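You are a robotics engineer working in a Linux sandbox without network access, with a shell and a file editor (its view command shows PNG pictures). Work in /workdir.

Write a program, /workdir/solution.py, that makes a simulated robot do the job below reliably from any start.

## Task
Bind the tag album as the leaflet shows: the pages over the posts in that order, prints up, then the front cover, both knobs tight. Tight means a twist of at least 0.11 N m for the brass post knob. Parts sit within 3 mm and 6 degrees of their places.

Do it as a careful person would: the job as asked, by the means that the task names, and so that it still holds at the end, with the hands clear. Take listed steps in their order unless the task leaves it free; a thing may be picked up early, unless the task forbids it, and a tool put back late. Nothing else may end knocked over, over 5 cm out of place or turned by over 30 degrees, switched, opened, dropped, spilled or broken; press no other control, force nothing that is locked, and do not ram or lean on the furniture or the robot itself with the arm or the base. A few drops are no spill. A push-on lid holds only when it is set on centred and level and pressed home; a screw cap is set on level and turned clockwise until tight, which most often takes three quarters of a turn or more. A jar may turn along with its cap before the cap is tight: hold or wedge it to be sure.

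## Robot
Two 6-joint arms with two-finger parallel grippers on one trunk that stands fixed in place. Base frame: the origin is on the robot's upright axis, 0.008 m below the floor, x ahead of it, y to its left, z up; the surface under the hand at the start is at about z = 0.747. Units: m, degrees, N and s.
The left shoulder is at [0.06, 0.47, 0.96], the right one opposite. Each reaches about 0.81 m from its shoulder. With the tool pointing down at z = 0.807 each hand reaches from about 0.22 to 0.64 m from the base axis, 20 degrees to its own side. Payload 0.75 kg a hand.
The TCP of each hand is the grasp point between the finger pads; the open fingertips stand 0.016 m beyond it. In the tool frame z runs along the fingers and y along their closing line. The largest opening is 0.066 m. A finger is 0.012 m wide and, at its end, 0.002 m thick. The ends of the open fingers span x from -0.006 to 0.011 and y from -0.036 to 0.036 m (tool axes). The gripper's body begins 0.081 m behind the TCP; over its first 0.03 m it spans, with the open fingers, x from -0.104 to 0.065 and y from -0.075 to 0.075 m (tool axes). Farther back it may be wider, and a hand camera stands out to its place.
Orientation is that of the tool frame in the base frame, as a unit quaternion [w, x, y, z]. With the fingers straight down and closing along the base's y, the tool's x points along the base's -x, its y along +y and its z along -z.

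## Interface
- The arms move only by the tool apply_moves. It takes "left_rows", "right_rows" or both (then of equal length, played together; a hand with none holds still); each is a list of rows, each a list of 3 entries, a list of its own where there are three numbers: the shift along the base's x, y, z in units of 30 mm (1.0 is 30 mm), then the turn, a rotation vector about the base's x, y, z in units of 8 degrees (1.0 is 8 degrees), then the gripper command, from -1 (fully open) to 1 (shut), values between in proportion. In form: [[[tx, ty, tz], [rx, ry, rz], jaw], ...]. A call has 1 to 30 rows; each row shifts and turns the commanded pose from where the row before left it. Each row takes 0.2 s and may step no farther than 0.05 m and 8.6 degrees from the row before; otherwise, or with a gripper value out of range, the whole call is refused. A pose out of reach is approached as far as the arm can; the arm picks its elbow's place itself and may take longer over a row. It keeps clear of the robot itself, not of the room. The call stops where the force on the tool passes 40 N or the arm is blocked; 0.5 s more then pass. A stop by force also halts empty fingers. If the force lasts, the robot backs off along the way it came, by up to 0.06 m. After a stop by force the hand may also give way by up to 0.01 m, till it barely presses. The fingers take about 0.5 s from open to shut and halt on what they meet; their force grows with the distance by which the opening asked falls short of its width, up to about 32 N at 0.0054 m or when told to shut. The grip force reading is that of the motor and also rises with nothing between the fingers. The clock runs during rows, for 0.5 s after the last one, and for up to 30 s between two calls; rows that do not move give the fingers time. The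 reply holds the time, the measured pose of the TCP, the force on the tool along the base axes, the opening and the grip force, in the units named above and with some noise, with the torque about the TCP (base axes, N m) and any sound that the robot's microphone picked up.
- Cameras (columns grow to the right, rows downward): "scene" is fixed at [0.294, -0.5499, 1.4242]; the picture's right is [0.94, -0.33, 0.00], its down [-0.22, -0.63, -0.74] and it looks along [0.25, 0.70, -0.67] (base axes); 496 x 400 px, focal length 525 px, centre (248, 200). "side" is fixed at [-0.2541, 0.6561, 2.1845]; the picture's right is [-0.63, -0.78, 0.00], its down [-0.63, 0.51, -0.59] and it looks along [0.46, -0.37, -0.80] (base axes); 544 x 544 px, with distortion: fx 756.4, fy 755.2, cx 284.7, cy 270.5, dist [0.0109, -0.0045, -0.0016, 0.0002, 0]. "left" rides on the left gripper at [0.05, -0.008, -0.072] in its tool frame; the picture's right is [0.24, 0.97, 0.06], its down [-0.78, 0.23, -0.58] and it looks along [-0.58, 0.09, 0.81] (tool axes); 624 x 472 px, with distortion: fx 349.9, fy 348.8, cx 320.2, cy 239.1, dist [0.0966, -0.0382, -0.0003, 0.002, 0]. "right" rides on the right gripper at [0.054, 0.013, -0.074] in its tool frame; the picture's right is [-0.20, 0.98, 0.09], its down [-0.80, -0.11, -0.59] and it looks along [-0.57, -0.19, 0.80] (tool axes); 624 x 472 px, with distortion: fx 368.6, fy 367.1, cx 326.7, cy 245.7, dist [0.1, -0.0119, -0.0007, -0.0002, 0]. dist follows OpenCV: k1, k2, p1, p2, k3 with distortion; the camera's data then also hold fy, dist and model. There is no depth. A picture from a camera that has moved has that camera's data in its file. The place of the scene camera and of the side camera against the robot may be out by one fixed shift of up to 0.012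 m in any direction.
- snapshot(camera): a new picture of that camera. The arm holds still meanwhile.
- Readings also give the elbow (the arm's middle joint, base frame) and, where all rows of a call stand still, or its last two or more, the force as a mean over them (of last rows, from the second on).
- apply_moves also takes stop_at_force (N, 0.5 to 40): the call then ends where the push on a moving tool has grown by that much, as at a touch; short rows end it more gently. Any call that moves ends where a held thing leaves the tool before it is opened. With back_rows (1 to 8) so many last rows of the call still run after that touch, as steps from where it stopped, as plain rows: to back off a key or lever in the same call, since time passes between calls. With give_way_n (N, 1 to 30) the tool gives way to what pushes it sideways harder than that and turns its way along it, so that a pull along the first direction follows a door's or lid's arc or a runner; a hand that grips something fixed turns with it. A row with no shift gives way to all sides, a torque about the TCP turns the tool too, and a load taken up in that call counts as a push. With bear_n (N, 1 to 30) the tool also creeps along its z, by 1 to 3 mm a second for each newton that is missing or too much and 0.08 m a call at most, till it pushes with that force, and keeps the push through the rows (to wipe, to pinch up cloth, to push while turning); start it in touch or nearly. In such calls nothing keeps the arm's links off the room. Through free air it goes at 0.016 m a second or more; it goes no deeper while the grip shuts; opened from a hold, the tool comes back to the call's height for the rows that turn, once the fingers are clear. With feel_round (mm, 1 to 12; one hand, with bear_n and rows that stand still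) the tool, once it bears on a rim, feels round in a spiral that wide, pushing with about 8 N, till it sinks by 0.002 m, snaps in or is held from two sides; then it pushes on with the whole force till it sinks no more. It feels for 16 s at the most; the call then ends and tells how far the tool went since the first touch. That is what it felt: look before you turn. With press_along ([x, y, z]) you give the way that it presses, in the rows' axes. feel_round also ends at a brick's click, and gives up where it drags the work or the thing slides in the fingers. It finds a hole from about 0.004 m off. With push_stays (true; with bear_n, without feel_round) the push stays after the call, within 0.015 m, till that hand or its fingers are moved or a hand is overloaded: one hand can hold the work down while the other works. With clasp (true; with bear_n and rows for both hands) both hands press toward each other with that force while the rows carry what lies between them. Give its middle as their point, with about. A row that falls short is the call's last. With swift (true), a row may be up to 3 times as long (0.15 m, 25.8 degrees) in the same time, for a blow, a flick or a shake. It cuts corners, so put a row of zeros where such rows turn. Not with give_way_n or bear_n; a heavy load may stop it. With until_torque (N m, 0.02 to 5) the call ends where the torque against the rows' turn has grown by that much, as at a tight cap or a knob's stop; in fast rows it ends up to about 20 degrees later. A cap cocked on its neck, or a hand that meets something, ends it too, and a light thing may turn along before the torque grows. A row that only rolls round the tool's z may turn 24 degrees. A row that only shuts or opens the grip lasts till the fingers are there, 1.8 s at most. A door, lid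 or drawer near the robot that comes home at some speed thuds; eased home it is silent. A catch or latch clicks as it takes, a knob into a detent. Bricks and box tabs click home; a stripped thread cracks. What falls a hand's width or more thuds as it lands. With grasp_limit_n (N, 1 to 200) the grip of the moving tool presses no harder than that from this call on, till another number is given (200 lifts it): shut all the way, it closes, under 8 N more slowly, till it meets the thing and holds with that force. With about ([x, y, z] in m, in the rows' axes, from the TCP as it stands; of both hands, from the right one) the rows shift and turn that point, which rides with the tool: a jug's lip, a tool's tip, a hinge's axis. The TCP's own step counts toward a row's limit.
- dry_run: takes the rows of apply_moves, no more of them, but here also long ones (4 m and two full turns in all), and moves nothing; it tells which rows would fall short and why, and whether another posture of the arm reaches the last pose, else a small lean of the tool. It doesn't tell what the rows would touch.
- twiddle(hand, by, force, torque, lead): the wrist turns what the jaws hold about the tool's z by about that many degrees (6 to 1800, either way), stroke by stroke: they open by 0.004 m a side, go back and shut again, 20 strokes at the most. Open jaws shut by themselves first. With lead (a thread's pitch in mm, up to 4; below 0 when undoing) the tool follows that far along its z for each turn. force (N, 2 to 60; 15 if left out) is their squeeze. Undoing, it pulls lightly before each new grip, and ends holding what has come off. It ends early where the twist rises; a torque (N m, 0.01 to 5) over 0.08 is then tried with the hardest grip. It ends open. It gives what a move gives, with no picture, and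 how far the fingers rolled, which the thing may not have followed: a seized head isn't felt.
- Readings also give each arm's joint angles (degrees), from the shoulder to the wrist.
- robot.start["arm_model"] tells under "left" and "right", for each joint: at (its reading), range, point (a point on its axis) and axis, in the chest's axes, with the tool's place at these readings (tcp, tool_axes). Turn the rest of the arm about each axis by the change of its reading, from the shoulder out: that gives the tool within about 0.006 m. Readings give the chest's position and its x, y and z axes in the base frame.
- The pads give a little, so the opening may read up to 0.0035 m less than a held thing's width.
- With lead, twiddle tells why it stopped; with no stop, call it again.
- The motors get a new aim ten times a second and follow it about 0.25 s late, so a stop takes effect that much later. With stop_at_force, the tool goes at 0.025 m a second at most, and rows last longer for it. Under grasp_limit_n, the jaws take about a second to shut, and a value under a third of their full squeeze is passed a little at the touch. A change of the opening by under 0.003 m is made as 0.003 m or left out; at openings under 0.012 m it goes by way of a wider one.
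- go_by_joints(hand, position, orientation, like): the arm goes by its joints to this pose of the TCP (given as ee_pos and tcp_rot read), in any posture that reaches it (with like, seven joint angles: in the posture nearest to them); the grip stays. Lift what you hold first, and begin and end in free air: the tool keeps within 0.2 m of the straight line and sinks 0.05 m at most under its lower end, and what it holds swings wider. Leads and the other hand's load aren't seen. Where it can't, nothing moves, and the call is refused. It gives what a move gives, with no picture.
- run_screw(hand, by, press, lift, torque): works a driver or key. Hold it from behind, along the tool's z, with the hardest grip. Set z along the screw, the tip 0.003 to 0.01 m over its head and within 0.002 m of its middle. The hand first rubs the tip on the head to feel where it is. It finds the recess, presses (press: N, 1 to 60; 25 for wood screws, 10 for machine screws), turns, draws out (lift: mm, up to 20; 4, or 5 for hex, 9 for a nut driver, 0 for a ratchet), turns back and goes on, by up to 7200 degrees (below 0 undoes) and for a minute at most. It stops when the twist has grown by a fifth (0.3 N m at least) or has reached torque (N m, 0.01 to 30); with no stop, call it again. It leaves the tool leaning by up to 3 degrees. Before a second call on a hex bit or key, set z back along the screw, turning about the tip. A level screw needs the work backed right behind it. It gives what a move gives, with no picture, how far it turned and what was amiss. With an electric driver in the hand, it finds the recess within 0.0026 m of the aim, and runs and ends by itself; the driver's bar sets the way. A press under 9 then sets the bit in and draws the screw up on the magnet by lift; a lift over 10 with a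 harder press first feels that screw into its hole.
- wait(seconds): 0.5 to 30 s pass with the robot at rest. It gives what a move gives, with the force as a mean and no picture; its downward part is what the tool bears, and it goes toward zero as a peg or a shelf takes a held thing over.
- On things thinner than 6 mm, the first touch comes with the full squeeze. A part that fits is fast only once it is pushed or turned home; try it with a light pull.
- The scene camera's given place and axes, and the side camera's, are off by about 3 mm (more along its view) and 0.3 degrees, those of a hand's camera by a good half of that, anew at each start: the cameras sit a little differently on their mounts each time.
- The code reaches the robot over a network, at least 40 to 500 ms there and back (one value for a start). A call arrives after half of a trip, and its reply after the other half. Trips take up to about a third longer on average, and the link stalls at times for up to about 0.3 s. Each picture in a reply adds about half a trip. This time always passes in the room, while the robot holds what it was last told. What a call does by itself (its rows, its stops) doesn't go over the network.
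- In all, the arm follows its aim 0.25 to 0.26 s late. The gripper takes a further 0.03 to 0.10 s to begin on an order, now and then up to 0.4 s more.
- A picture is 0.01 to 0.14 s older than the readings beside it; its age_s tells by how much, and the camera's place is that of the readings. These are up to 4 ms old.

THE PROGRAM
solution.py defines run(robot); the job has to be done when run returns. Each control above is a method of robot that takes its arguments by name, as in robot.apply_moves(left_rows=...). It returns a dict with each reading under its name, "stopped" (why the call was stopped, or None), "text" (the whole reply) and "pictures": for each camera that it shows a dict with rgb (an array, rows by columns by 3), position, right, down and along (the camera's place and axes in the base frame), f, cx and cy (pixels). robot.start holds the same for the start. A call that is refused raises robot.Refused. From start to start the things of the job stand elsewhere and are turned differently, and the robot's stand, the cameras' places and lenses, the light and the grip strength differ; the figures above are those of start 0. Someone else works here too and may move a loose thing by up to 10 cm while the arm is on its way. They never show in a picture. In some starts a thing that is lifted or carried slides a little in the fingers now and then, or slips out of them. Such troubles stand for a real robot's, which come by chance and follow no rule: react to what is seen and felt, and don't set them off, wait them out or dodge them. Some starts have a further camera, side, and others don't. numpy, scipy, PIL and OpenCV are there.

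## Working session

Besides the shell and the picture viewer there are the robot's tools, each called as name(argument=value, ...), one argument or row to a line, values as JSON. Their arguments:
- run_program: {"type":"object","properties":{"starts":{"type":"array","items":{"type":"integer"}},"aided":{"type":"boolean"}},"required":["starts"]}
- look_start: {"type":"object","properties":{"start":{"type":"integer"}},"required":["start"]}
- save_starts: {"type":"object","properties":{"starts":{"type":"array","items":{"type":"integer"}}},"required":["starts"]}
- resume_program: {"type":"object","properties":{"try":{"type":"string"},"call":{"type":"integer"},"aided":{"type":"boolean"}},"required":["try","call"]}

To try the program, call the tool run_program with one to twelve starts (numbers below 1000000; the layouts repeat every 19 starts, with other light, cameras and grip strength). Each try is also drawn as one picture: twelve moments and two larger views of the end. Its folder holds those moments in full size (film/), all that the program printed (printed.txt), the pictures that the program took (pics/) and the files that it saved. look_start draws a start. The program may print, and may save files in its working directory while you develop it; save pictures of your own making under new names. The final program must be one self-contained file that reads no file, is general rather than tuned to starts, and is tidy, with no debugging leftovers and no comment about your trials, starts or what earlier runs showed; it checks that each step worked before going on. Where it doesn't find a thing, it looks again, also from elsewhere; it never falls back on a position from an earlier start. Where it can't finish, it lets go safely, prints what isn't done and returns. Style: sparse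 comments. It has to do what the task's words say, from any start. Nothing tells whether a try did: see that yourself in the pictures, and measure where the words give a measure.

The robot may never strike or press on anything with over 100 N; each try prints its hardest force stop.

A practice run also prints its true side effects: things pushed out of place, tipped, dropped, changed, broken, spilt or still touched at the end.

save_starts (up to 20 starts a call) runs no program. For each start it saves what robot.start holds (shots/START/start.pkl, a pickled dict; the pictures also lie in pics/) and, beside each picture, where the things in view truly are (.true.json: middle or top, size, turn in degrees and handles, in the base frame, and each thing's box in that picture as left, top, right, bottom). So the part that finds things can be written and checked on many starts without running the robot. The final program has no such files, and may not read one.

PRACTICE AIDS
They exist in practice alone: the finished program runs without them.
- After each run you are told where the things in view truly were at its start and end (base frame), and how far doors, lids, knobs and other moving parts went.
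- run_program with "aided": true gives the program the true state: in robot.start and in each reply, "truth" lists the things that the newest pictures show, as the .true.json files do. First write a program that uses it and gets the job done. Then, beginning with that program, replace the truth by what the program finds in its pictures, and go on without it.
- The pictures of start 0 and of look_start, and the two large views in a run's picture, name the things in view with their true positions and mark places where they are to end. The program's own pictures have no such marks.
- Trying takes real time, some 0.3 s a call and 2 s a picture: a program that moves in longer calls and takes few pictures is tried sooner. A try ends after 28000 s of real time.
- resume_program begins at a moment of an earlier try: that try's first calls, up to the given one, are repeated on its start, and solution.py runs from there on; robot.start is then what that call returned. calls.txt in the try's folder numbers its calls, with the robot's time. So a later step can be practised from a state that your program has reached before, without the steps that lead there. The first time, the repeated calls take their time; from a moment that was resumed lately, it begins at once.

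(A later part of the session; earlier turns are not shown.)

```bash
cd /workdir; cat src/g_job.py
```

```text
# ---------------------------------------------------------------- the job

FOR_PAGES, FOR_KNOBS = (0.31, 0.0), (0.29, 0.0)
WIND = 150 * DEG
SEATED, TIGHT, AMPLY_TIGHT = 0.06, 0.12, 0.17
TRIES = 12


class Job(Hands):
    def __init__(self, robot):
        super().__init__(robot)
        self.binder = None

    def attempt(self, step, *args):
        """Does a step, and after any trouble frees the hands and begins it anew."""
        trouble = None
        for _ in range(TRIES):
            try:
                if trouble:
                    self.free_hands()
                return step(*args)
            except Trouble as error:
                trouble = error
        raise trouble

    def free_hands(self):
        self.binder = None
        for arm in sorted(self.arms, key=lambda arm: arm.bracing):
            part = arm.load
            if part and arm.width > 8 * MM:
                for T in self.free_places(arm, part):
                    if arm.load and arm.can(T @ inv(arm.held)):
                        self.put(arm, T)
                if arm.load:
                    self.touch_down(arm, self.table)
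            if arm.load:
                self.let_go(arm)
                part.T, part.lost = flat(np.r_[part.T[:2, 3], self.table + 10 * MM], yaw_of(part.T)), True
            elif arm.bracing:
                self.unbrace(arm)
            elif arm.opening < NARROW:
                arm.grip(NARROW)
            self.rise(arm)

    def over_album(self, arm):
        hands = [tips_at(self.album.T[:3, 3], yaw_of(self.album.T) + side * 90 * DEG) for side in (-1, 1)]
        return arm.within_reach(min(hands, key=lambda T: abs(heading(T))))

    def see_album(self, arm):
        arm.opening = OPEN
        view = self.inspect(arm, self.album, self.over_album(arm))
        self.level_album(arm)
        return view

    def level_album(self, arm):
        """Takes the album's height as the median of what this arm has seen."""
        arm.levels.append(self.album.T[2, 3])
        self.album.T[2, 3], self.binder = np.median(arm.levels), arm
        if self.better_places():
            raise Trouble('the album has moved')

    def better_places(self):
        """Where the album should go, if it isn't there: lengthwise for the pages, crosswise for the knobs."""
        if self.front in self.stack:
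            T = flat((*FOR_KNOBS, self.table + BACK.thick * self.scale), 0)
            return [T] if strays(T, self.album.T, slack(25, 25, 20, 20)) else []
        return self.lying(self.album, [FOR_PAGES]) if norm(self.album.T[:2, 3] - FOR_PAGES) > 0.03 else []

    def bring_album(self):
        self.find(self.album)
        places = self.better_places()
        if places:
            other = self.in_the_way(self.album, places[0])
            if other:
                self.carry(other, self.free_places)
            self.arms[0].levels, self.arms[1].levels = [], []
            self.carry(self.album, lambda arm, part: places)

    def fetch(self, part, seats):
        """Takes a part so that it can be set down in one of these poses on the album."""
        def goals(arm):
            return [[raised(self.album.T @ seat, dz) for dz in (self.height() - 0.04, 0.015)] for seat in seats]

        self.find(part)
        if not self.choose(part, goals):
            self.carry(part, self.free_places)
        plan = self.choose(part, goals)
        if plan is None:
            raise Trouble(f'{part.name} cannot be brought to the album')
        arm, grasp, _ = plan
        if arm is not self.binder:
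            self.see_album(arm)
        self.take(arm, part, grasp)
        return arm

    def fit_posts(self, views, which):
        """The posts' fit where they are expected, unless one that sets out from nearby is clearly better."""
        fits = [BrassFit(views, self.posts(which), shift(*d) @ self.album.T, slack(3, 0.4, 0.1, 1.5), (14, 8, 5, 3, 3))
                for d in (np.zeros(3), *ring(6) * 4 * MM)]
        return max(fits, key=lambda fit: fit.hits.sum() + 8 * (fit is fits[0]))

    def see_posts(self, arm, seat, which):
        """Measures the posts from close by, past the part in the hand."""
        tips = (HOLES + Z * POST_H) * self.scale
        rims = apply(self.album.T, tips)[:, None] + ring(8) * 4 * MM
        views, unseen = [], which
        for span, k in itertools.product((0.05, 0.09), which):
            if k not in unseen:
                continue
            over = raised(self.album.T @ seat, 13 * MM) @ inv(arm.held)
            T = next(self.vantages(arm, over, rims[k], span, 250 * span), None)
            if T is None:
                raise Trouble(f'{arm.load.name} has turned in the hand')
            if norm(arm.at()[:2, 3] - over[:2, 3]) > 0.1:
                self.travel(arm, self.aloft(arm, T))
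            arm.go(T, speed=0.5)
            view = arm.look()
            if self.in_hand(arm, view):
                self.blot_load(arm, view)
                views.append(view)
                posts = self.fit_posts(views, which)
                unseen = [k for k, hits in zip(which, posts.hits) if hits < 10 or not any(
                    v.shows(v.pix(apply(inv(v.T), rims[k]))).all()
                    and brass_share(v, apply(posts.T, tips[k]) + ring(8) * POST_R) > 0.15 for v in views)]
        if unseen == which:
            raise Trouble('the posts are not where they were')
        self.album.T = levelled(posts.T)

    def offer(self, arm, seat, which):
        """Brings the held part's holes over the tips of these posts; gives the holes' middle and the tips' height."""
        self.see_posts(arm, seat, which)
        tip = (HOLES[which].mean(0) + Z * POST_H) * self.scale
        entry, point = self.album.T @ seat @ inv(arm.held), apply(arm.held @ inv(seat), tip)
        z = apply(self.album.T, tip)[2]
        self.lower(arm, entry, point, 1.2 * MM, 10 * MM)
        arm.swing(point, z + 4 * MM)
        arm.aim(entry, point, 0.6 * MM)
        return point, z

    def thread(self, arm, part, seat):
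        """Slides a held part over the posts and down to the stack."""
        for _ in range(3):
            point, z = self.offer(arm, seat, BOTH)
            if arm.swing(point, z - 6.5 * MM, True) > z - 4.5 * MM:
                arm.swing(point, z - 7.5 * MM, True, 1.5 * MM)
            seen = self.in_hand(arm, arm.look())
            if seen and apply(part.T, (HOLES - Z * part.shape.thick) * self.scale)[:, 2].max() < z - 3 * MM:
                break
            arm.swing(point, z + 13 * MM)
        else:
            raise Trouble(f'{part.name} does not go over the posts')
        goal = raised(self.album.T, self.height() + part.shape.thick * self.scale) @ inv(arm.held)
        floor = self.album.T[2, 3] + self.height() + 6 * MM * abs(goal[2, 0])
        arm.go(raised(goal, max(floor - apply(goal, TIPS)[2], 0) + 3 * MM), speed=0.15, touching=True)
        self.let_go(arm)

    def bind(self, part):
        """Lays a page or the front cover on the stack."""
        self.find(part)
        if not self.on_posts(part):
            self.bring_album()
            seat = shift(z=(POST_H + part.shape.thick) * self.scale)
            self.thread(self.fetch(part, [seat]), part, seat)
        arm = min(self.arms, key=lambda arm: norm(arm.tips() - part.T[:3, 3]))
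        self.stack.append(part)
        try:
            part.T = raised(self.album.T, self.height())
            self.inspect(arm, part, self.over_album(arm))
            if not self.on_posts(part):
                raise Trouble(f'{part.name} is not on the posts')
            if part.T[2, 3] > self.album.T[2, 3] + self.height() + 2.5 * MM or tilt_of(part.T) > 4 * DEG:
                spine = apply(part.T, HOLES.mean(0) * 0.6)
                self.stroke(spine, np.r_[spine[:2], self.album.T[2, 3] + self.height()], heading(self.over_album(arm)))
                raise Trouble(f'{part.name} sticks on the posts')
        except Trouble:
            self.stack.pop()
            raise
        arm.levels.append(part.T[2, 3] - self.height())
        self.album.T = flat(np.r_[part.T[:2, 3], np.median(arm.levels)], yaw_of(part.T))

    def wound_back(self, arm, T):
        """This hand pose, rolled back as far as the wrist allows."""
        return arm.at(np.r_[arm.solve(T)[:5], -WIND * arm.spin])

    def holds(self, arm):
        """Pulls lightly on the knob in the hand, and sees whether the cover comes along."""
        before = arm.look()
        arm.swing(TIPS, arm.tips()[2] + 6 * MM, True)
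        after = arm.look()
        edges = np.vstack([FRONT.P + FRONT.N * d * MM for d in (-2, -1, 1, 2)])
        edges = apply(raised(self.album.T, self.height()), edges * self.scale)
        old, new = (view.pix(apply(inv(view.T), edges)) for view in (before, after))
        seen = before.shows(old) & after.shows(new)
        along, behind = (norm(tint(before.sample(old)) - tint(after.sample(uv)))[seen].sum() for uv in (old, new))
        return along < behind

    def start_thread(self, arm, point, z):
        """Turns the knob on the post's tip till it sinks into the thread."""
        held = arm.held
        for n in range(3):
            if n:
                arm.roll(-WIND - arm.winding())
            if arm.swing(point, z - 6 * MM, True) > z - 2.5 * MM:
                arm.swing(point, z - 5 * MM, True, (1.2 + 0.5 * n) * MM)
            arm.press(3)
            arm.roll(WIND - arm.winding())
            if apply(arm.at(), point)[2] < z - 2.8 * MM:
                self.in_hand(arm, arm.look())
                if not strays(held, arm.held, slack(0.7, 0.7, 5, 5)):
                    return True
                break
        return self.holds(arm)

    def cap(self, k):
        """Sets a knob on a post."""
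        top = (HOLES[k] + Z * (POST_H + KNOB.thick)) * self.scale
        arm = self.fetch(self.knob, [flat(top, yaw * DEG) for yaw in (0, 90, -90)])
        held, hand = arm.held, self.wound_back(arm, tips_at(apply(self.album.T, top)))
        point, z = self.offer(arm, flat(top, yaw_of(inv(self.album.T) @ hand @ held)), [k])
        self.in_hand(arm, arm.look())
        if strays(held, arm.held, slack(1, 1, 5, 5)):
            raise Trouble('the knob has slid in the hand')
        if not self.start_thread(arm, point, z):
            raise Trouble('the knob does not go on its post')
        arm.swing(point, z - 5 * MM, True)
        arm.press(0)
        self.let_go(arm)
        self.knob = Part(KNOB, None, self.knob.name)

    def brace(self, arm, k):
        """Holds the album on the table by the end far from post k, leaning out of the other hand's way."""
        end = -np.sign(HOLES[k, 1])
        grasp = tips_at([0, end * 37 * MM * self.scale, 0], end * 90 * DEG, -43 * DEG)
        self.seize(arm, self.album, grasp)
        arm.bracing = True
        if abs(arm.width - 2 * BACK.half[0] * self.scale) > 5 * MM:
            raise Trouble('the album is not in the hand')

    def unbrace(self, arm):
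        self.withdraw(arm.other)
        arm.grip(OPEN)
        arm.bracing = False
        arm.go(arm.at() @ shift(z=-0.05), speed=0.3)

    def reach_knob(self, arm, k):
        """Brings the open fingers over a knob on its post; gives their tips' place in the bracing hand's frame."""
        def hand():
            return tips_at(self.post_points([k], self.height() + 6 * MM)[0], -arm.sign * 90 * DEG)

        arm.opening = OPEN
        self.travel(arm, self.aloft(arm, hand()))
        if not self.spot(self.album, arm.look()):
            raise Trouble('the album is not where it was')
        self.level_album(arm)
        arm.opening = NARROW
        self.lower(arm, hand(), TIPS, 1.5 * MM, 16 * MM)
        return apply(inv(arm.other.at()) @ hand(), TIPS)

    def grip_knob(self, arm, centre):
        """Winds the wrist back and takes a new grip, centred and clear of the cover."""
        arm.roll(-WIND - arm.winding())
            goal = apply(arm.other.at(), centre)
            if norm((goal - arm.tips()) @ arm.at()[:3, :3] / [1, 1.3, 1.6]) < (1.1 + 0.2 * n) * MM:
                break
            if n == 6:
                raise Trouble('the fingers do not get round a knob')
            self.lower(arm, self.wound_back(arm, tips_at(goal)), TIPS, 0.6 * MM, 15 * MM)
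            arm.swing(TIPS, goal[2] + 5 * MM)
            arm.swing(TIPS, goal[2], True)
        arm.grip(0, HARDEST)
        if abs(arm.width - 2 * KNOB.half[0] * self.scale) > 3 * MM:
            raise Trouble('the knob is not on its post')

    def run_down(self, arm, centre):
        """Turns the knob while it runs freely; gives the twist at the end and the centre that the hand circled."""
        poses, twist = [], 0
        while arm.winding() < WIND - 8 * DEG and twist < SEATED:
            poses.append(inv(arm.other.at()) @ arm.at())
            twist = arm.roll(min(22 * DEG, WIND - arm.winding()))
            if twist > SEATED:
                twist = min(twist, arm.roll(4 * DEG) * 1.3)
            else:
                arm.idle_torques.append(arm.torque)
        if len(poses) > 7:
            poses = arm.other.at() @ poses
            rows = np.vstack([np.c_[np.eye(2), T[:2, :2]] for T in poses])
            circle = np.linalg.lstsq(rows, np.ravel([apply(T, TIPS)[:2] for T in poses]), rcond=None)[0]
            centre = apply(inv(arm.other.at()), np.r_[circle[:2], apply(arm.other.at(), centre)[2]])
        return twist, centre

    def tighten(self, arm, centre):
        """Turns a seated knob in small steps till it is amply tight or the fingers slip; gives the highest twist."""
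        def offset():
            return apply(inv(arm.at()) @ arm.other.at(), centre)[0]

        start, twists, best = offset(), [arm.roll(4 * DEG)], 0
        while best < AMPLY_TIGHT and len(twists) < 12 and abs(offset() - start) < 1.8 * MM and arm.winding() < WIND + 8 * DEG:
            twists.append(arm.roll(4 * DEG))
            best = max(best, np.mean(twists[-2:]))
        return best

    def fasten(self, k):
        """Runs a knob down its post and tightens it, while the other hand keeps the album from turning along."""
        self.bring_album()
        arm = self.nearest_arms(shift(*self.post_points([k], 0)[0]))[0]
        view = self.see_album(arm.other)
        if brass_share(view, self.post_points([k], self.height() + 16 * MM) + KNOB.body * self.scale) < 0.28:
            self.cap(k)
            self.see_album(arm.other)
        self.brace(arm.other, k)
        centre = self.reach_knob(arm, k)
        twists = [0]
        for _ in range(16):
            self.grip_knob(arm, centre)
            twist, centre = self.run_down(arm, centre) if twists[-1] < SEATED else (SEATED, centre)
            if twist >= SEATED:
                twist = self.tighten(arm, centre) if arm.winding() < WIND - 20 * DEG else SEATED
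            arm.roll(-1 * DEG)
            arm.grip(NARROW)
            if twist >= AMPLY_TIGHT or min(twist, max(twists[-3:])) >= TIGHT:
                return self.unbrace(arm.other)
            twists.append(twist)
        raise Trouble('a knob does not get tight')

    def withdraw(self, arm):
        self.rise(arm)
        self.dismiss(arm)
        arm.play()

    def park(self):
        for arm in self.arms:
            self.withdraw(arm)

    def steps(self):
        yield 'finding the parts', self.survey
        yield 'reading the leaflet', self.read_leaflet
        for part in [*self.pages, self.front]:
            yield f'laying {part.name}', self.bind, part
        for k, name in enumerate(('first', 'second')):
            yield f'screwing the {name} knob on', self.fasten, k
        yield 'clearing the hands', self.park


def run(robot):
    job = Job(robot)
    for name, *step in job.steps():
        try:
            job.attempt(*step)
        except (Trouble, robot.Refused) as trouble:
            print(f'Not done: {name} and all that follows it, since {trouble}.')
            try:
                job.attempt(job.free_hands)
                job.attempt(job.park)
            except (Trouble, robot.Refused):
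                print('Not done: clearing the hands.')
            return
    print('The album is bound.')
```

```bash
cd /workdir; cat src/b_vision.py
```

```text
# ---------------------------------------------------------------- the parts' proportions
# Lengths are nominal; the common scale of the parts is measured at each start.
# A part's frame lies in the middle of its top face, with the holes toward -x.

HUES = {'blue': -116, 'purple': -72, 'pink': -15, 'red': 21, 'orange': 54, 'yellow': 83, 'green': 173}
HOLES = np.array([[-18.5, 31, 0], [-18.5, -31, 0]]) * MM
HOLE_R, POST_R, POST_H = 3.3 * MM, 2.5 * MM, 44.3 * MM
TAB, INK = 7.5 * MM, 0.4 * MM
RIM, PRINT, BORE = range(3)


def outline(x0, x1, y0, y1, step):
    """Points round a rectangle, and their outward normals."""
    corners = np.array([[x0, y0, 0], [x1, y0, 0], [x1, y1, 0], [x0, y1, 0]])
    P, N = [], []
    for a, b in zip(corners, np.roll(corners, -1, 0)):
        n = int(norm(b - a) / step)
        P.append(a + (b - a) * ((np.arange(n) + 1) / (n + 1))[:, None])
        N.append(np.tile(np.cross(unit(b - a), Z), (n, 1)))
    return corners, np.vstack(P), np.vstack(N)


class Shape:
    """Edges of a flat part; every normal points away from the part's own colour."""

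    def __init__(self, width, length, thick, label=None, clover=None):
        self.half = np.array([width, length]) * MM / 2
        self.thick = thick * MM
        self.layered = label is not None and clover is None
        w, l = self.half
        self.body = np.array(list(itertools.product((-w, w), (-l, l + TAB * self.layered), (0, -self.thick))))
        _, P, N = outline(-w, w, -l, l, 2.5 * MM)
        edges = [(P, N, RIM)]
        face = np.array(list(itertools.product(np.linspace(-w + 4 * MM, w - 3 * MM, 8),
                                               np.linspace(-l + 4 * MM, l - 4 * MM, 14), [0])))
        plain = norm(face[:, None] - HOLES).min(1) > 6 * MM
        self.label = None
        if label is not None:
            box = np.array(label) * MM
            self.label, P, N = outline(*box, 2 * MM)
            edges.append((P, -N, PRINT))
            self.white = (P - N * 3.5 * MM)[::2]
            plain &= ~np.all((face[:, :2] > box[::2] - 2 * MM) & (face[:, :2] < box[1::2] + 2 * MM), 1)
            edges += [(h + ring(12) * HOLE_R, -ring(12), BORE) for h in HOLES]
        if clover is not None:
            middle = np.r_[clover, 0] * MM
            plain &= norm(face - middle) > 11 * MM
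            for d in ring(4):
                arc = ring(12)[ring(12) @ d > 0.3]
                edges.append((middle + d * 5.3 * MM + arc * 3.95 * MM, -arc, PRINT))
        self.face = face[plain]
        self.P = np.vstack([e[0] for e in edges])
        self.N = np.vstack([e[1] for e in edges])
        self.kind = np.concatenate([np.full(len(e[0]), e[2]) for e in edges])


PAGE = Shape(54, 96, 4, label=(-8, 20.3, -25.1, 25.1))
FRONT = Shape(56, 98, 5, label=(-10, 24.3, 0.9, 23.1), clover=(7.1, -20))
BACK = Shape(55.2, 97, 5)


def turned(*profile):
    return np.vstack([ring(24) * r + Z * z for r, z in profile])


def post_bodies(base, top=POST_H):
    return [h + turned((POST_R, base), (POST_R, top - 1.2 * MM), (1.4 * MM, top)) for h in HOLES]


KNOB = SimpleNamespace(half=np.full(2, 8.2 * MM), thick=14 * MM,
                       body=turned((6.6, -14), (8.2, -12.4), (8.2, -2.4), (6.8, 0)) * MM)


# ---------------------------------------------------------------- pictures

def slack(across, up, tilt, turn):
    """How far a fit may stray from its guess, in mm and degrees."""
    return np.array([across * MM, across * MM, up * MM, tilt * DEG, tilt * DEG, turn * DEG])


FREE = slack(20, 20, 15, 15)


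class View:
    def __init__(self, pic):
        self.rgb = np.ascontiguousarray(pic['rgb'])
        self.img = cv2.GaussianBlur(self.rgb.astype(np.float32), (0, 0), 0.6)
        self.size = np.array(self.rgb.shape[1::-1])
        self.f = np.array([pic['f'], pic.get('fy', pic['f'])])
        self.c = np.array([pic['cx'], pic['cy']]) - 0.5
        self.dist = np.array(pic.get('dist', np.zeros(5)), float)
        self.K = np.array([[self.f[0], 0, self.c[0]], [0, self.f[1], self.c[1]], [0, 0, 1]])
        axes = Rotation.from_matrix(np.c_[pic['right'], pic['down'], pic['along']]).as_matrix()
        self.T = pose(axes, pic['position'])
        self.hidden = np.zeros(self.rgb.shape[:2], np.uint8)
        r, g, b = cv2.split(self.img + 3)
        self.brass = np.maximum(1 - b / np.minimum((r + g) / 2, 1.35 * np.minimum(r, g)), 0.1)

    def pix(self, P):
        """Pixels of points that are given in the camera's frame."""
        n = np.clip(P[..., :2] / np.maximum(P[..., 2:], 1e-4), -20, 20)
        x, y = n[..., 0], n[..., 1]
        r = np.minimum(x * x + y * y, 1.6)
        k1, k2, p1, p2, k3 = self.dist
        bend = np.stack([2 * p1 * x * y + p2 * (r + 2 * x * x), p1 * (r + 2 * y * y) + 2 * p2 * x * y], -1)
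        return (n * (1 + r * (k1 + r * (k2 + r * k3)))[..., None] + bend) * self.f + self.c

    def rays(self, uv):
        n = cv2.undistortPoints(np.asarray(uv, float).reshape(-1, 1, 2), self.K, self.dist)[:, 0]
        return np.c_[n, np.ones(len(n))]

    def sample(self, uv, img=None):
        img = self.img if img is None else img
        grid = uv.reshape(uv.shape[0], -1, 2).astype(np.float32)
        got = cv2.remap(img, grid, None, cv2.INTER_LINEAR, borderMode=cv2.BORDER_REPLICATE)
        return got.reshape(uv.shape[:-1] + img.shape[2:])

    def shows(self, uv, hidden=None):
        inside = np.all((uv > 3) & (uv < self.size - 4), -1)
        ij = np.clip(np.rint(uv), 0, self.size - 1).astype(int)
        return inside & ((self.hidden if hidden is None else hidden)[ij[..., 1], ij[..., 0]] == 0)

    def blot(self, mask, P, margin):
        hull = cv2.convexHull(np.rint(self.pix(P)).astype(np.int32))
        cv2.fillConvexPoly(mask, hull, 1)
        cv2.polylines(mask, [hull], True, 1, 2 * int(margin) + 1)


def tint(rgb):
    """Two colour ratios that shade leaves alone, and the log brightness."""
    L = np.log(np.asarray(rgb, np.float32) + 8)
    return np.stack([L[..., 0] - L[..., 1], (L[..., 0] + L[..., 1]) / 2 - L[..., 2], L.mean(-1)], -1)


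def hue(tone):
    return np.arctan2(tone[..., 1], tone[..., 0])


def likeness(rgb, colour):
    a, b = tint(rgb), tint(colour)
    spread = 0.08 + 0.15 * norm(b[..., :2])
    d = (norm(a[..., :2] - b[..., :2]) / spread) ** 2 + ((a[..., 2] - b[..., 2]) / 0.3) ** 2
    return 1 / (1 + d * d / 4)


def peak(values, at):
    """Sub-sample places of the row maxima next to the given indices."""
    rows = np.arange(len(values))
    at = np.clip(at, 1, values.shape[1] - 2)
    for _ in range(2):
        step = np.argmax([values[rows, at], values[rows, at - 1], values[rows, at + 1]], 0)
        at = np.clip(at + np.array([0, -1, 1])[step], 1, values.shape[1] - 2)
    a, b, c = values[rows, at - 1], values[rows, at], values[rows, at + 1]
    return at + np.clip((a - c) / np.minimum(2 * (a - 2 * b + c), -1e-9), -0.5, 0.5)


def seek_edges(view, uv, normal, reach, colour):
    """How far along each normal the colour ends, and how clearly."""
    step = max(0.5, reach / 12)
    t = np.arange(-int(reach / step) - 5, int(reach / step) + 6) * step
    line = uv[:, None] + t[:, None] * normal[:, None]
    side = normal[:, None, ::-1] * [1.3, -1.3]
    profile = (view.sample(line - side) + view.sample(line) + view.sample(line + side)) / 3
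    slope = norm(gaussian_filter1d(profile, 1.2, axis=1, order=1)) / (np.mean(colour) + 20)
    like = likeness(profile, colour)
    inner, outer = np.roll(like, 4, 1), np.roll(like, -4, 1)
    score = slope / (slope + 0.06) * (0.03 + inner) * (1.25 - outer) * view.shows(line)
    score[:, :5] = score[:, -5:] = 0
    at = np.argmax(score / (1 + (t / reach) ** 2), 1)
    return t[0] + peak(slope, at) * step, score[np.arange(len(at)), at]


def edge_rows(view, T, P, N, along):
    """Pixels, picture normals and pose derivatives of edge points."""
    C = apply(T, P)
    uv = view.pix(C)
    D = np.stack([(view.pix(C + T[:3, k] * 1e-5) - uv) / 1e-5 for k in range(3)], -1)
    normal = unit(np.einsum('nij,nj->ni', D, along))[:, ::-1] * [1, -1]
    G = np.einsum('ni,nij->nj', normal, D)
    sign = np.sign(np.sum(G * N, 1))[:, None]
    return uv, normal * sign, np.c_[G, np.cross(P, G)] * sign


class Fit:
    """A flat part's pose in a camera's frame, fitted to its edges."""

    def __init__(self, view, shape, T, reaches=(14, 8, 5, 3, 2.5), posts=0.0, loose=FREE):
        self.shape, self.T, self.good, self.share, self.count = shape, T, False, 0.0, 0
        self.white = self.tint = None
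        prior = np.diag(1 / loose ** 2)
        for reach in reaches:
            eye = inv(self.T)[:3, 3]
            hidden = view.hidden
            if posts:
                hidden = hidden.copy()
                for P in post_bodies(0, posts):
                    view.blot(hidden, apply(self.T, P), 3)
            face = view.pix(apply(self.T, shape.face))
            face = face[view.shows(face, hidden)]
            if eye[2] < 8 * MM or len(face) < 6:
                return
            self.colour = np.median(view.sample(face), 0)
            P, N = shape.P.copy(), shape.N
            walled = (shape.kind != PRINT) & (np.sum((eye - P) * N, 1) > 0)
            trust = np.where(walled & (shape.layered | (shape.kind == BORE)), 0.3, 1.0)
            if not shape.layered:
                P[walled & (shape.kind == RIM), 2] = -shape.thick
            uv, normal, J = edge_rows(view, self.T, P, N, np.cross(Z, N))
            seen = view.shows(uv, hidden)
            if reach > 6:
                seen &= shape.kind != BORE
            if seen.sum() < 25:
                return
            J, kind = J[seen], shape.kind[seen]
            gap, clear = seek_edges(view, uv[seen], normal[seen], reach, self.colour)
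            weight = trust[seen] * np.minimum(clear / 0.25, 1)
            back, d = untwist(inv(self.T) @ T), np.zeros(6)
            for width in (1, 0.6, 0.35, 0.25):
                w = weight / (1 + ((gap - J @ d) / (reach * width)) ** 2) ** 2 * (2.5 / reach) ** 2
                self.info = J.T @ (J * w[:, None])
                d = np.linalg.solve(self.info + prior, J.T @ (w * gap) + prior @ back)
            self.T = self.T @ twist(d)
        hit = (np.abs(gap - J @ d) < 1.2) & (clear > 0.08)
        self.count, self.share, self.shown = int(hit.sum()), hit.mean(), seen.mean()
        shares = [hit[kind == k].mean() for k in (RIM, PRINT) if np.sum(kind == k) > 12]
        self.good = self.count >= 40 and self.share > 0.6 and min(shares, default=0) > 0.45
        if shape.label is not None:
            white = view.pix(apply(self.T, shape.white))
            white = white[view.shows(white, hidden)]
            if len(white) > 5:
                self.white = np.median(view.sample(white), 0)
                self.tint = tint(self.colour * 200 / (self.white + 1)) - tint([200, 200, 200])
                self.good &= norm(self.tint[:2]) > 0.11 if shape.layered else self.tint[2] < -0.2


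def quads(channel, least):
    """Four-cornered bright patches of a one-channel picture, at many thresholds."""
    found = []
    low, high = np.percentile(channel, [3, 99.9])
    for level in np.linspace(low, high, 26)[1:-1]:
        contours, tree = cv2.findContours((channel > level).astype(np.uint8), cv2.RETR_CCOMP, cv2.CHAIN_APPROX_SIMPLE)
        for contour, links in zip(contours, tree[0] if contours else ()):
            if links[3] >= 0 or len(contour) < 4:
                continue
            area = cv2.contourArea(contour)
            if not least < area < channel.size / 4:
                continue
            hull = cv2.convexHull(contour)
            if len(hull) < 4 or area < 0.75 * cv2.contourArea(hull):
                continue
            quad = cv2.approxPolyN(hull.astype(np.float32), 4).reshape(-1, 2)
            if len(quad) == 4 and cv2.contourArea(hull) > 0.88 * cv2.contourArea(quad):
                if cv2.contourArea(quad, True) > 0:
                    quad = quad[::-1]
                if all(norm(quad[:, None] - other).min(1).max() > 2 + 0.04 * area ** 0.5 for other in found):
                    found.append(quad.astype(float))
    return found


def quad_poses(view, quad, corners):
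    rays = view.rays(quad)[:, :2]
    for k in range(4):
        n, turns, places, errors = cv2.solvePnPGeneric(corners, np.roll(rays, k, 0), np.eye(3), None,
                                                       flags=cv2.SOLVEPNP_IPPE)
        for turn, place, error in zip(turns, places, np.ravel(errors)):
            if error * view.f[0] < 1.5 + 0.01 * norm(quad[0] - quad[2]):
                yield pose(rot(turn.ravel()), place.ravel())


def find_prints(view, most_tilt=35 * DEG):
    """Every page or front cover whose label is in full view."""
    fits = []
    for quad in quads(np.sqrt(view.img.min(2)), 150):
        if not view.shows(quad.mean(0)):
            continue
        for shape in (PAGE, FRONT):
            for T in quad_poses(view, quad, shape.label):
                if tilt_of(view.T @ T) > most_tilt or norm(T[:3, 3]) > 0.45:
                    continue
                face = view.pix(apply(T, shape.face))
                face = face[view.shows(face)]
                if len(face) < 15:
                    continue
                colours = view.sample(face)
                colour = np.median(colours, 0)
                white = np.median(view.sample(view.pix(apply(T, shape.white))), 0)
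                if likeness(colours, colour).mean() > 0.55 and np.min(colour / (white + 1)) < 0.88:
                    fits.append(Fit(view, shape, T, (7, 5, 3, 2.5)))
    kept = []
    for fit in sorted((f for f in fits if f.good and f.white is not None), key=lambda f: -f.share):
        if all(norm(unit(fit.T[:3, 3]) - unit(k.T[:3, 3])) * k.T[2, 3] > 20 * MM for k in kept):
            kept.append(fit)
    return kept


def silhouette(view, T, body):
    """Evenly spaced points on a convex body's outline, with their outward and tangent directions."""
    uv = view.pix(apply(T, body))
    hull = cv2.convexHull(uv.astype(np.float32), returnPoints=False).ravel()
    loop = np.r_[hull, hull[0]]
    run = np.r_[0, np.cumsum(norm(np.diff(uv[loop], axis=0)))]
    at = np.linspace(0, run[-1], 48, endpoint=False)
    P = np.stack([np.interp(at, run, column) for column in body[loop].T], 1)
    return P, P - body.mean(0), np.roll(P, -1, 0) - np.roll(P, 1, 0)


class BrassFit:
    """The pose of brass bodies in the base frame, fitted to their outlines in one or more views."""

    def __init__(self, views, bodies, T, loose, reaches=(12, 8, 5, 3, 3)):
        self.T, self.good, self.share = T, False, 0.0
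        prior = np.diag(1 / np.r_[loose, 0.5] ** 2)
        for reach in reaches:
            rows = [self.edges(view, body, reach) for view in views for body in bodies]
            J, gap, drop, seen = (np.concatenate(column) for column in zip(*rows))
            back, d = np.r_[untwist(inv(self.T) @ T), 0], np.zeros(7)
            for width in (1, 0.6, 0.35, 0.3):
                w = seen * np.clip(drop / 0.25, 0, 1) ** 2 / (1 + ((gap - J @ d) / (reach * width)) ** 2) ** 2 / reach
                d = np.linalg.solve(J.T @ (J * w[:, None]) + prior, J.T @ (w * gap) + prior @ back)
            self.T = self.T @ twist(d[:6])
        hit = seen & (np.abs(gap - J @ d) < 1.3) & (drop > 0.07)
        hits, shown = (x.reshape(len(views), len(bodies), -1).sum((0, 2)) for x in (hit, seen))
        self.hits, self.share, self.swell = hits, hits.sum() / max(shown.sum(), 1), d[6]
        self.good = hits.min() >= 12 and self.share > 0.4 and abs(self.swell) < 2.5

    def edges(self, view, body, reach):
        T = inv(view.T) @ self.T
        uv, normal, J = edge_rows(view, T, *silhouette(view, T, body))
        t = np.arange(-reach - 2, reach + 2.1, 0.5)
        line = uv[:, None] + t[:, None] * normal[:, None]
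        brass = view.sample(line, view.brass)
        drop = -7 * gaussian_filter1d(brass, 1.5, axis=1, order=1) * view.shows(line)
        drop *= np.clip(np.roll(brass, 4, 1) * 5 - 1.6, 0.2, 1)
        at = np.argmax(drop / (1 + (t / reach) ** 2), 1)
        seen = view.shows(uv) & (apply(T, body)[:, 2].min() > 0.01)
        return np.c_[J, np.ones(len(J))], t[0] + peak(drop, at) * 0.5, drop[np.arange(len(at)), at], seen


def brass_spots(view):
    """Rays, in the base frame, to the middles of small brass-coloured patches, with the patches' sizes."""
    spots = []
    for level in (0.8, 0.72, 0.64, 0.56, 0.48, 0.4):
        _, _, stats, middles = cv2.connectedComponentsWithStats(((view.brass > level) & (view.hidden == 0)).astype(np.uint8))
        for area, uv in zip(stats[1:, cv2.CC_STAT_AREA], middles[1:]):
            if 20 < area < 5000:
                spots = [s for s in spots if norm(s[0] - uv) > 4] + [(uv, area)]
    spots.sort(key=lambda s: -s[1])
    return [(view.T[:3, :3] @ view.rays(uv)[0], area / view.f[0] ** 2) for uv, area in spots[:40]]


def brass_share(view, P):
    """How much of the patch that these points span is brass-coloured."""
    mask = np.zeros_like(view.hidden)
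    view.blot(mask, apply(inv(view.T), P), 0)
    return np.sum((view.brass > 0.5) & (mask > view.hidden)) / max(mask.sum(), 1)


def drawings(view, middle):
    """Places and colours of the drawings on a sheet that leans back about this point."""
    grain, up = 1.5 * MM, np.array([0.59, 0, 0.81])
    rows, columns = np.mgrid[-170:170, -260:260] * grain
    uv = view.pix(apply(inv(view.T), middle - columns[..., None] * Y - rows[..., None] * up))
    sheet = view.sample(uv) + 1
    lines = np.ones((1, 51)), np.ones((67, 1)), np.eye(41)
    paper = np.min([cv2.morphologyEx(cv2.blur(sheet, (5, 5)), cv2.MORPH_CLOSE, np.uint8(line)) for line in lines], 0)
    sheet = sheet / cv2.blur(paper, (5, 5))
    places, tones = [], []
    for level in (0.78, 0.7, 0.62):
        ink = ((cv2.blur(sheet, (3, 3)).min(2) < level) & view.shows(uv)).astype(np.uint8)
        ink = cv2.morphologyEx(ink, cv2.MORPH_CLOSE, np.ones((3, 3)))
        ink = cv2.morphologyEx(ink, cv2.MORPH_OPEN, np.ones((3, 3)))
        _, labels, stats, middles = cv2.connectedComponentsWithStats(ink)
        for k, (_, top, width, height, area) in enumerate(stats):
            if 250 < area < 2500 and max(width, height) < 75 and all(norm(middles[k] * grain - p) > 0.04 for p in places):
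                upper = slice(top, top + height * 2 // 5)
                tints = tint(200 * sheet[upper][labels[upper] == k])[:, :2]
                places.append(middles[k] * grain)
                tones.append(np.median(tints[norm(tints) >= np.median(norm(tints))], 0))
    return np.array(places), np.array(tones)


def page_order(view, middle, hues):
    """Indices of these hues in the order of the leaflet's steps 2 to 8, if the picture shows them all."""
    places, tones = drawings(view, middle)
    cells = np.array([divmod(step, 4) for step in range(1, 8)])
    best, order = 48 * DEG, None
    for first, last in itertools.permutations(places, 2):
        across = (last - first) / 3
        if not (0.065 < across[0] < 0.14 and abs(across[1]) < 0.03):
            continue
        expected = first + (cells - [1, 0]) @ [across[::-1] * [-0.9, 0.9], across]
        gaps = norm(expected[:, None] - places)
        shown = tones[gaps.argmin(1)]
        if gaps.min(1).max() < 0.3 * across[0] and norm(shown).min() > 0.2:
            misses = np.abs(wrap(hue(shown)[:, None] - hues))
            steps, pages = linear_sum_assignment(misses ** 2)
            if misses[steps, pages].max() < best:
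                best, order = misses[steps, pages].max(), pages.tolist()
    return order
```

```bash
cd /workdir; cat src/d_scene.py src/e_bench.py
```

```text
# ---------------------------------------------------------------- the parts' places and the calibration

LEVEL = [0, 1, 2, 5]
FIRST_LOOK = shift(0.54, -0.28, 0.76)


def adjoint(T):
    A = np.zeros((6, 6))
    A[:3, :3] = A[3:, 3:] = T[:3, :3]
    A[:3, 3:] = np.cross(T[:3, 3], T[:3, :3].T).T
    return A


def scaled(T, factor):
    return pose(T[:3, :3], T[:3, 3] * factor)


def levelled(T):
    return flat(T[:3, 3], yaw_of(T))


def fit_weights(fit):
    """Square root of a fit's information, allowing for some play in the camera's place."""
    A = adjoint(inv(fit.T)) * np.repeat([0.2 * MM, 0.07 * DEG], 3)
    return np.linalg.cholesky(np.linalg.inv(1.5 * np.linalg.inv(fit.info + np.eye(6)) + A @ A.T)).T


class Part:
    def __init__(self, shape, T, name=None):
        self.shape, self.T, self.name, self.lost = shape, FIRST_LOOK if T is None else T, name, T is None
        self.tints, self.sights, self.snags = [], [], []

    @property
    def tint(self):
        return np.median(self.tints, 0)

    def unlike(self, tone):
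        """How far a tint is from the part's; the hue of a pale colour counts for less."""
        own = self.tint
        return np.hypot(np.sqrt(norm(own[:2]) * norm(tone[:2])) * wrap(hue(tone) - hue(own)), 0.3 * (own[2] - tone[2]))


class Scene:
    def __init__(self, arms):
        self.arms, self.scale, self.parts, self.sightings = arms, 1.0, [], []

    def placed(self, view, fit):
        return view.T @ scaled(fit.T, self.scale)

    def seen(self, view, T):
        return scaled(inv(view.T) @ T, 1 / self.scale)

    def resting(self, view, fit, z=None):
        """The level pose, at height z if that is known, that suits a fit best."""
        T = self.placed(view, fit)
        level = flat(np.r_[T[:2, 3], T[2, 3] if z is None else z], yaw_of(T))
        free, L, d = LEVEL if z is None else [0, 1, 5], fit_weights(fit), np.zeros(6)
        d[free] = np.linalg.lstsq(L[:, free], L @ untwist(inv(level) @ T), rcond=None)[0]
        return level @ twist(d)

    def note(self, arm, view, fits):
        """Adds the parts in a picture to the calibration."""
        for fit in fits:
            T = self.placed(view, fit)
            if fit.share < 0.75 or tilt_of(T) > 12 * DEG:
                continue
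            same = [p for p in self.parts if p.shape is fit.shape and (p.shape is FRONT or p.unlike(fit.tint) < 0.17)
                    and norm(p.T[:2, 3] - T[:2, 3]) < 0.06 and abs(wrap(yaw_of(p.T) - yaw_of(T))) < 15 * DEG]
            if not same:
                same = [Part(fit.shape, levelled(T))]
                self.parts += same
            same[0].tints.append(fit.tint)
            self.sightings.append((arm, arm.q, same[0], fit.T, fit_weights(fit)))
        self.adjust()

    def adjust(self):
        """Fits joint offsets, camera mounts, the parts' scale and their places to all sightings."""
        spread = np.r_[np.array([1, 0.7, 0.7, 3, 2, 2]) * DEG, np.full(3, 2 * MM), np.full(3, 0.2 * DEG)]
        spread = np.r_[spread, spread, 0.05, np.ones(4 * len(self.parts))]
        for width in (100, 30, 10, 5, 4):
            H = np.diag(1 / spread ** 2)
            now = [np.r_[arm.offset, arm.mount_error] for arm in self.arms]
            g = -H @ np.r_[now[0], now[1], self.scale - 1, np.zeros(4 * len(self.parts))]
            self.misfits = []
            for arm, q, part, T, L in self.sightings:
                F, J, P = arm.chain(q + arm.offset)
                camera = F @ arm.eye()
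                a, k = 12 * self.arms.index(arm), 25 + 4 * self.parts.index(part)
                A = np.zeros((6, len(g)))
                A[:, a:a + 6] = adjoint(inv(part.T)) @ np.vstack([np.cross(P, J[3:].T).T, J[3:]])
                A[:, a + 6:a + 12] = adjoint(inv(part.T) @ camera)
                A[:3, 24] = T[:3, :3].T @ T[:3, 3]
                A[LEVEL, range(k, k + 4)] = -1
                miss, A = L @ untwist(inv(camera @ scaled(T, self.scale)) @ part.T), L @ A
                weight = 1 / (1 + miss @ miss / width ** 2)
                H += weight * A.T @ A
                g += weight * A.T @ miss
                self.misfits.append(norm(miss))
            d = np.linalg.solve(H, g)
            for arm, step in zip(self.arms, d[:24].reshape(2, 12)):
                arm.offset, arm.mount_error = arm.offset + step[:6], arm.mount_error + step[6:]
            self.scale += d[24]
            for part, step in zip(self.parts, d[25:].reshape(-1, 4)):
                part.T = part.T @ flat(step[:3], step[3])
        self.doubt = np.sqrt(np.diag(np.linalg.inv(H)))[:24].reshape(2, 12)


# ---------------------------------------------------------------- moving about and finding things

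RACK, CLEAR = 19 * MM, 72 * MM
BOTH = [0, 1]


def strays(A, B, limits):
    return bool(np.any(np.abs(step_to(A, B)) > limits))


class Bench:
    """The arms, and what they have seen of the things on the table."""

    def __init__(self, robot):
        self.arms = left, right = [Arm(robot, 'left'), Arm(robot, 'right')]
        left.other, right.other = right, left
        self.scene = Scene(self.arms)
        self.table = 0.75
        self.album, self.knob = Part(BACK, None, 'the back cover'), Part(KNOB, None, 'a knob')
        self.pages, self.front, self.stack = [], None, []

    @property
    def scale(self):
        return self.scene.scale

    def height(self):
        """Height of the stack's top face over the back cover's."""
        return max(sum(part.shape.thick + INK for part in self.stack) - INK, 0) * self.scale

    def posts(self, which=BOTH):
        return [post_bodies(self.height() / self.scale)[k] * self.scale for k in which]

    def post_points(self, which, *heights):
        return np.vstack([apply(self.album.T, HOLES[which] * self.scale + Z * z) for z in heights])

    def others(self, part):
        things = [self.album, self.knob, self.front, *self.pages]
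        return [p for p in things if p is not part and not p.lost and p not in self.stack]

    def nearest_arms(self, T):
        return sorted(self.arms, key=lambda arm: norm(arm.shoulder - T[:3, 3]))

    def clear(self, arm):
        """The height at which the fingertips travel; the filled album is only just lifted."""
        return self.table + (14 * MM if arm.load is self.album and self.stack else CLEAR)

    def aloft(self, arm, T):
        return arm.within_reach(raised(T, max(self.clear(arm) - apply(T, TIPS)[2], 0)))

    def rise(self, arm, speed=0.4):
        if arm.tips()[2] < self.clear(arm) - 8 * MM:
            arm.go(self.aloft(arm, arm.at()), speed=speed)

    def dismiss(self, arm):
        """Queues the arm's way out of the middle."""
        if not (arm.queue or arm.bracing) and arm.at()[1, 3] * arm.sign < 0.27:
            here = self.aloft(arm, arm.at())
            arm.plan(arm.route(here, hand_pose([0.36, arm.sign * 0.33, self.table + 0.16])))

    def travel(self, arm, T):
        """Goes to a high pose by way of the clear height, with the other arm out of the way."""
        if arm.queue:
            arm.play()
        self.dismiss(arm.other)
        way = np.linspace(arm.at()[:2, 3], T[:2, 3], 8)
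        if arm.other.queue and norm(way - arm.other.at()[:2, 3]).min() < 0.26:
            arm.other.play()
        self.rise(arm)
        arm.go(T, speed=0.7 if arm.load else 1.0)

    def facing(self, arm, target, height, yaw=0.0, lean=0.0):
        """A hand pose whose camera has the target in the free part of its picture."""
        T = hand_pose(np.r_[target[:2], self.table + height], yaw, lean)
        eye = T @ arm.eye()
        ray = eye[:3, :3] @ [0, -0.25, 1]
        hit = eye[:3, 3] + ray * (target[2] - eye[2, 3]) / ray[2]
        return arm.within_reach(shift(*(target - hit)) @ T)

    def blot_load(self, arm, view):
        if arm.load:
            view.blot(view.hidden, apply(inv(arm.eye()) @ arm.held, arm.load.shape.body * self.scale), 2)

    def vantages(self, arm, T, points, span=0.14, margin=30):
        """Poses near T, turned like it, from which the points show beside the fingers and what they hold."""
        view = arm.lens
        view.hidden[:] = 0
        arm.blot_fingers(view, arm.width if arm.load else arm.opening)
        self.blot_load(arm, view)
        free = cv2.distanceTransform(np.pad(1 - view.hidden[1:-1, 1:-1], 1), cv2.DIST_L2, 3)
        steps = np.linspace(-1, 1, 29)
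        moves = np.array(list(itertools.product(steps, steps, (0, 0.15, 0.3)))) * span
        moves = moves[norm(apply(T, arm.wrist) + moves - arm.shoulder) < REACH]
        if not len(moves):
            return
        room = view.sample(view.pix(apply(inv(T @ arm.eye()), points - moves[:, None])), free)
        room = np.minimum(room / margin, 1)
        score = room.mean(1) + room.min(1) / 2 - 0.28 * norm(moves * [1, 1, 2]) / span
        while len(moves):
            best = moves[np.argmax(score)]
            if arm.can(shift(*best) @ T):
                yield shift(*best) @ T
            apart = norm(moves - best) > 0.3 * span
            moves, score = moves[apart], score[apart]

    def search(self, found, near):
        """Looks over the table, nearest places first, till found(view) is true."""
        places = [np.array([x, y, self.table]) for x in (0.25, 0.41, 0.57) for y in (0.01, -0.19, 0.19, -0.38, 0.38)]
        places = [np.r_[near[:2], self.table]] + sorted(places, key=lambda p: norm(p[:2] - near[:2]))
        for height, yaw in ((0.17, 0), (0.14, 70)):
            for place in places:
                arm = self.arms[int(place[1] < 0)]
                T = self.facing(arm, place, height, -arm.sign * yaw * DEG, -30 * DEG * (place[0] < 0.32))
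                if arm.can(T):
                    arm.opening = OPEN
                    self.travel(arm, T)
                    if found(arm.look()):
                        return True
        return False

    # ------------------------------------------------------------ the first look round

    def note(self, view):
        """Adds a picture to the calibration; tells whether all printed parts are known by now."""
        self.scene.note(view.arm, view, find_prints(view))
        parts = sorted(self.scene.parts, key=lambda p: -len(p.tints))
        if parts:
            self.table = np.median([p.T[2, 3] for p in parts]) - RACK
        parts = [p for p in parts if abs(p.T[2, 3] - self.table - RACK) < 30 * MM]
        self.front = next((p for p in parts if p.shape is FRONT), None)
        self.pages = []
        for part in parts:
            if part.shape is PAGE and all(norm(p.T[:3, 3] - part.T[:3, 3]) > 0.04 for p in self.pages):
                self.pages.append(part)
        while len(self.pages) > len(HUES):
            self.pages.remove(min(itertools.combinations(self.pages, 2), key=lambda two: two[0].unlike(two[1].tint))[1])
        misses = np.abs(wrap(np.array([hue(p.tint) for p in self.pages])[:, None] - np.array(list(HUES.values())) * DEG))
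        pairs = linear_sum_assignment(misses ** 2)
        for i, k in zip(*pairs):
            self.pages[i].name = f'the {list(HUES)[k]} page'
        return self.front is not None and np.sum(misses[pairs] < 35 * DEG) == len(HUES)

    def survey(self):
        """Finds the parts and calibrates both arms on them."""
        rounds = ((0.23, 0, 0), (0.13, 0, 28), (0.11, 0, -18), (0.1, -75, 0), (0.1, 0, 0), (0.1, 80, 0), (0.1, 160, 0))
        for height, yaw, lean in rounds:
            for arm in self.arms:
                mine = [p.T[:3, 3] for p in self.scene.parts if p.T[1, 3] * arm.sign > 0]
                focus = np.mean(mine, 0) if mine else np.array([0.5, 0.2 * arm.sign, self.table])
                focus[:2] = min(focus[0], 0.52), arm.sign * max(arm.sign * focus[1], 0.18)
                arm.plan(arm.route(self.facing(arm, focus, height, -arm.sign * yaw * DEG, lean * DEG)))
            self.arms[0].play()
            for arm in self.arms:
                self.note(arm.look())
        for arm in self.arms:
            arm.mask_margin = 5
            for y, height, yaw in ((0.04, 0.17, 0), (0.02, 0.12, 45)):
                self.travel(arm, hand_pose([0.42, arm.sign * y, self.table + height], -arm.sign * yaw * DEG))
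                view = arm.look()
                complete = self.note(view)
                self.spot(self.album, view)
        if not (complete or self.search(self.note, arm.tips())):
            raise Trouble('some pages or the front cover are nowhere to be seen')
        self.front.name = 'the front cover'

    def read_leaflet(self):
        """Sorts the pages as two pictures of the leaflet behind the parts show them."""
        self.find(self.album)
        orders = []
        for aside, (x, height) in itertools.product((0, 0.1, -0.1, 0.05, -0.05, 0.2, -0.2), ((0.34, 0.32), (0.42, 0.25))):
            middle = np.array([0.82, self.album.T[1, 3] + aside, self.table + 0.155])
            arm = self.arms[int(middle[1] < 0)]
            place, angles = [x, arm.sign * max(abs(middle[1]), 0.1), self.table + height], np.array([0, 45 * DEG])
            for _ in range(3):
                eye = hand_pose(place, *angles) @ arm.eye()
                for sign, ray in ((1, unit(middle - eye[:3, 3])), (-1, unit(eye[:3, :3] @ [0, -0.38, 1]))):
                    angles += sign * np.array([np.arctan2(ray[1], ray[0]), np.arcsin(ray[2])])
            self.travel(arm, hand_pose(place, *angles))
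            order = page_order(arm.look(), middle, np.array([hue(p.tint) for p in self.pages]))
            if order and order in orders:
                self.pages = [self.pages[k] for k in order]
                return
            orders.append(order)
        raise Trouble('the leaflet cannot be read')

    # ------------------------------------------------------------ keeping track of things

    def is_of(self, part, T, view, fit):
        """Whether a fit shows this part, which is expected at T, rather than another."""
        if not fit.good or fit.shape is not part.shape:
            return False
        if part.shape is FRONT or fit.tint is None:
            return True
        places = {p: self.album.T if p in self.stack else p.T for p in self.pages if p not in self.stack[:-2]} | {part: T}
        here = self.scene.placed(view, fit)[:2, 3]
        return part is min(places, key=lambda p: p.unlike(fit.tint) + 0.2 * (norm(places[p][:2, 3] - here) > 0.03))

    def track(self, view, part, T):
        """The best fit of a printed part, near this pose or anywhere else in the picture."""
        guess = self.scene.seen(view, T)
        posts = POST_H - self.height() / self.scale if part in self.stack else 0
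        fits = [Fit(view, part.shape, guess, reaches, posts) for reaches in ((6, 4, 3, 2.5), (24, 14, 8, 5, 3, 2.5))]
        if not any(f.share > 0.85 and self.is_of(part, T, view, f) for f in fits):
            fits += find_prints(view, 70 * DEG)
        return max((f for f in fits if self.is_of(part, T, view, f)), key=lambda f: f.share, default=None)

    def spot_print(self, view, part, T):
        fit = self.track(view, part, T)
        T = fit and self.scene.placed(view, fit)
        if fit is None or not -0.015 < T[2, 3] - self.table < 0.08:
            return None
        return self.scene.resting(view, fit) if tilt_of(T) < 3 * DEG else T

    def album_guesses(self, view):
        yield levelled(self.album.T)
        s, eye = self.scale, view.T[:3, 3]
        z = self.table + BACK.thick * s
        spots = [eye + ray * (z + POST_H * s / 2 - eye[2]) / ray[2] for ray, _ in brass_spots(view) if ray[2] < -0.3]
        for a, b in itertools.permutations(spots, 2):
            if abs(norm(a - b) - norm(HOLES[0] - HOLES[1]) * s) < 9 * MM:
                yield flat(np.r_[(a + b)[:2] / 2, z], np.arctan2(b[0] - a[0], a[1] - b[1])) @ shift(-HOLES[0, 0] * s)

    def spot_album(self, view):
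        if self.stack:
            T = self.spot_print(view, self.stack[-1], raised(self.album.T, self.height()))
            return None if T is None else raised(levelled(T), -self.height())
        for guess in itertools.islice(self.album_guesses(view), 40):
            posts = BrassFit([view], self.posts(), guess, slack(10, 0.3, 0.1, 10))
            if posts.good:
                if Fit(view, BACK, self.scene.seen(view, posts.T), (8, 5, 3, 2.5), POST_H, slack(3, 3, 0.5, 3)).good:
                    return levelled(posts.T)
        return None

    def knobs_in(self, view):
        """Middles of the knobs in a picture, at the distances that their sizes suggest."""
        s, eye, body = self.scale, view.T[:3, 3], (KNOB.body + Z * KNOB.thick / 2) * self.scale
        for ray, size in brass_spots(view):
            depths = (self.table + np.array([55, 7]) * MM - eye[2]) / min(ray[2], -0.01)
            depth = 17 * MM * s / size ** 0.5
            if ray[2] < -0.3 and 0.7 * depths[0] < depth < 1.5 * depths[1]:
                fit = BrassFit([view], [body], shift(*eye + ray * np.clip(depth, *depths)), slack(20, 20, 0.1, 0.1))
                if fit.good and fit.hits[0] >= 24 and brass_share(view, apply(fit.T, body)) > 0.45:
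                    yield fit.T[:3, 3]

    def over_post(self, eye, p):
        """Whether the line of sight to a knob passes where it would sit on a post."""
        tips = self.post_points(BOTH, POST_H * self.scale)
        return norm(np.cross(tips - eye, unit(p - eye))).min() < 11 * MM

    def spot_knob(self, view):
        """The nearest loose knob; its height comes from crossing this line of sight with earlier ones."""
        knob, eye = self.knob, view.T[:3, 3]
        loose = [p for p in self.knobs_in(view) if -12 * MM < p[2] - self.table < 60 * MM and not self.over_post(eye, p)]
        middle = min(loose, key=lambda p: norm(p - knob.T[:3, 3]), default=None)
        if middle is None:
            return None
        ray = unit(middle - eye)
        sight = [(middle, np.eye(3) - 0.995 * np.outer(ray, ray))]
        for knob.sights in (knob.sights[-4:] + sight, sight):
            crossing = np.linalg.solve(sum(W for _, W in knob.sights), sum(W @ p for p, W in knob.sights))
            if all(norm(W @ (p - crossing)) < 2 * MM and norm(p - crossing) < 25 * MM for p, W in knob.sights):
                break
        return raised(shift(*eye + ray * (crossing[2] - eye[2]) / ray[2]), KNOB.thick * self.scale / 2)

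    def spot_posts(self, view, T):
        """Takes the album to be under a flat part if the posts show in that part's holes."""
        length = POST_H - (T[2, 3] - self.album.T[2, 3]) / self.scale
        bodies = [body * self.scale for body in post_bodies(0, length)]
        posts = BrassFit([view], bodies, levelled(T), slack(1, 2, 0.1, 1.5), (7, 4, 3))
        if length > 4 * MM and posts.hits.min() > 13 and all(brass_share(view, apply(posts.T, P)) > 0.08 for P in bodies):
            self.album.T, self.album.lost = flat(np.r_[T[:2, 3], self.album.T[2, 3]], yaw_of(T)), False

    def on_posts(self, part):
        """Whether a part lies where the posts must pass through its holes."""
        gap = step_to(self.album.T, levelled(part.T))
        return norm(gap[:2]) < 6 * MM and abs(gap[5]) < 6 * DEG and 1.5 * MM < gap[2] < (POST_H + MM) * self.scale

    def spot(self, part, view):
        """Updates a part's pose from a picture; tells whether it shows there."""
        if part is self.album:
            T = self.spot_album(view)
        else:
            T = self.spot_knob(view) if part is self.knob else self.spot_print(view, part, part.T)
        if T is not None:
            part.T, part.lost = T, False
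            if part.shape in (PAGE, FRONT):
                self.spot_posts(view, T)
        return T is not None

    def find(self, part):
        if part.lost and not self.search(lambda view: self.spot(part, view), part.T[:3, 3]):
            raise Trouble(f'{part.name} is nowhere to be seen')

    def inspect(self, arm, part, hand):
        """Looks at a part from near this hand pose, and again from elsewhere if it doesn't show."""
        top = raised(part.T, self.height() * (part is self.album))
        corners = apply(top, outline(*np.outer(part.shape.half * self.scale, [-1, 1]).ravel(), 1)[0])
        for T in itertools.islice(self.vantages(arm, self.aloft(arm, hand), corners), 3):
            self.travel(arm, T)
            view = arm.look()
            if self.spot(part, view):
                return view
        part.lost = True
        raise Trouble(f'{part.name} is not where it was')
```

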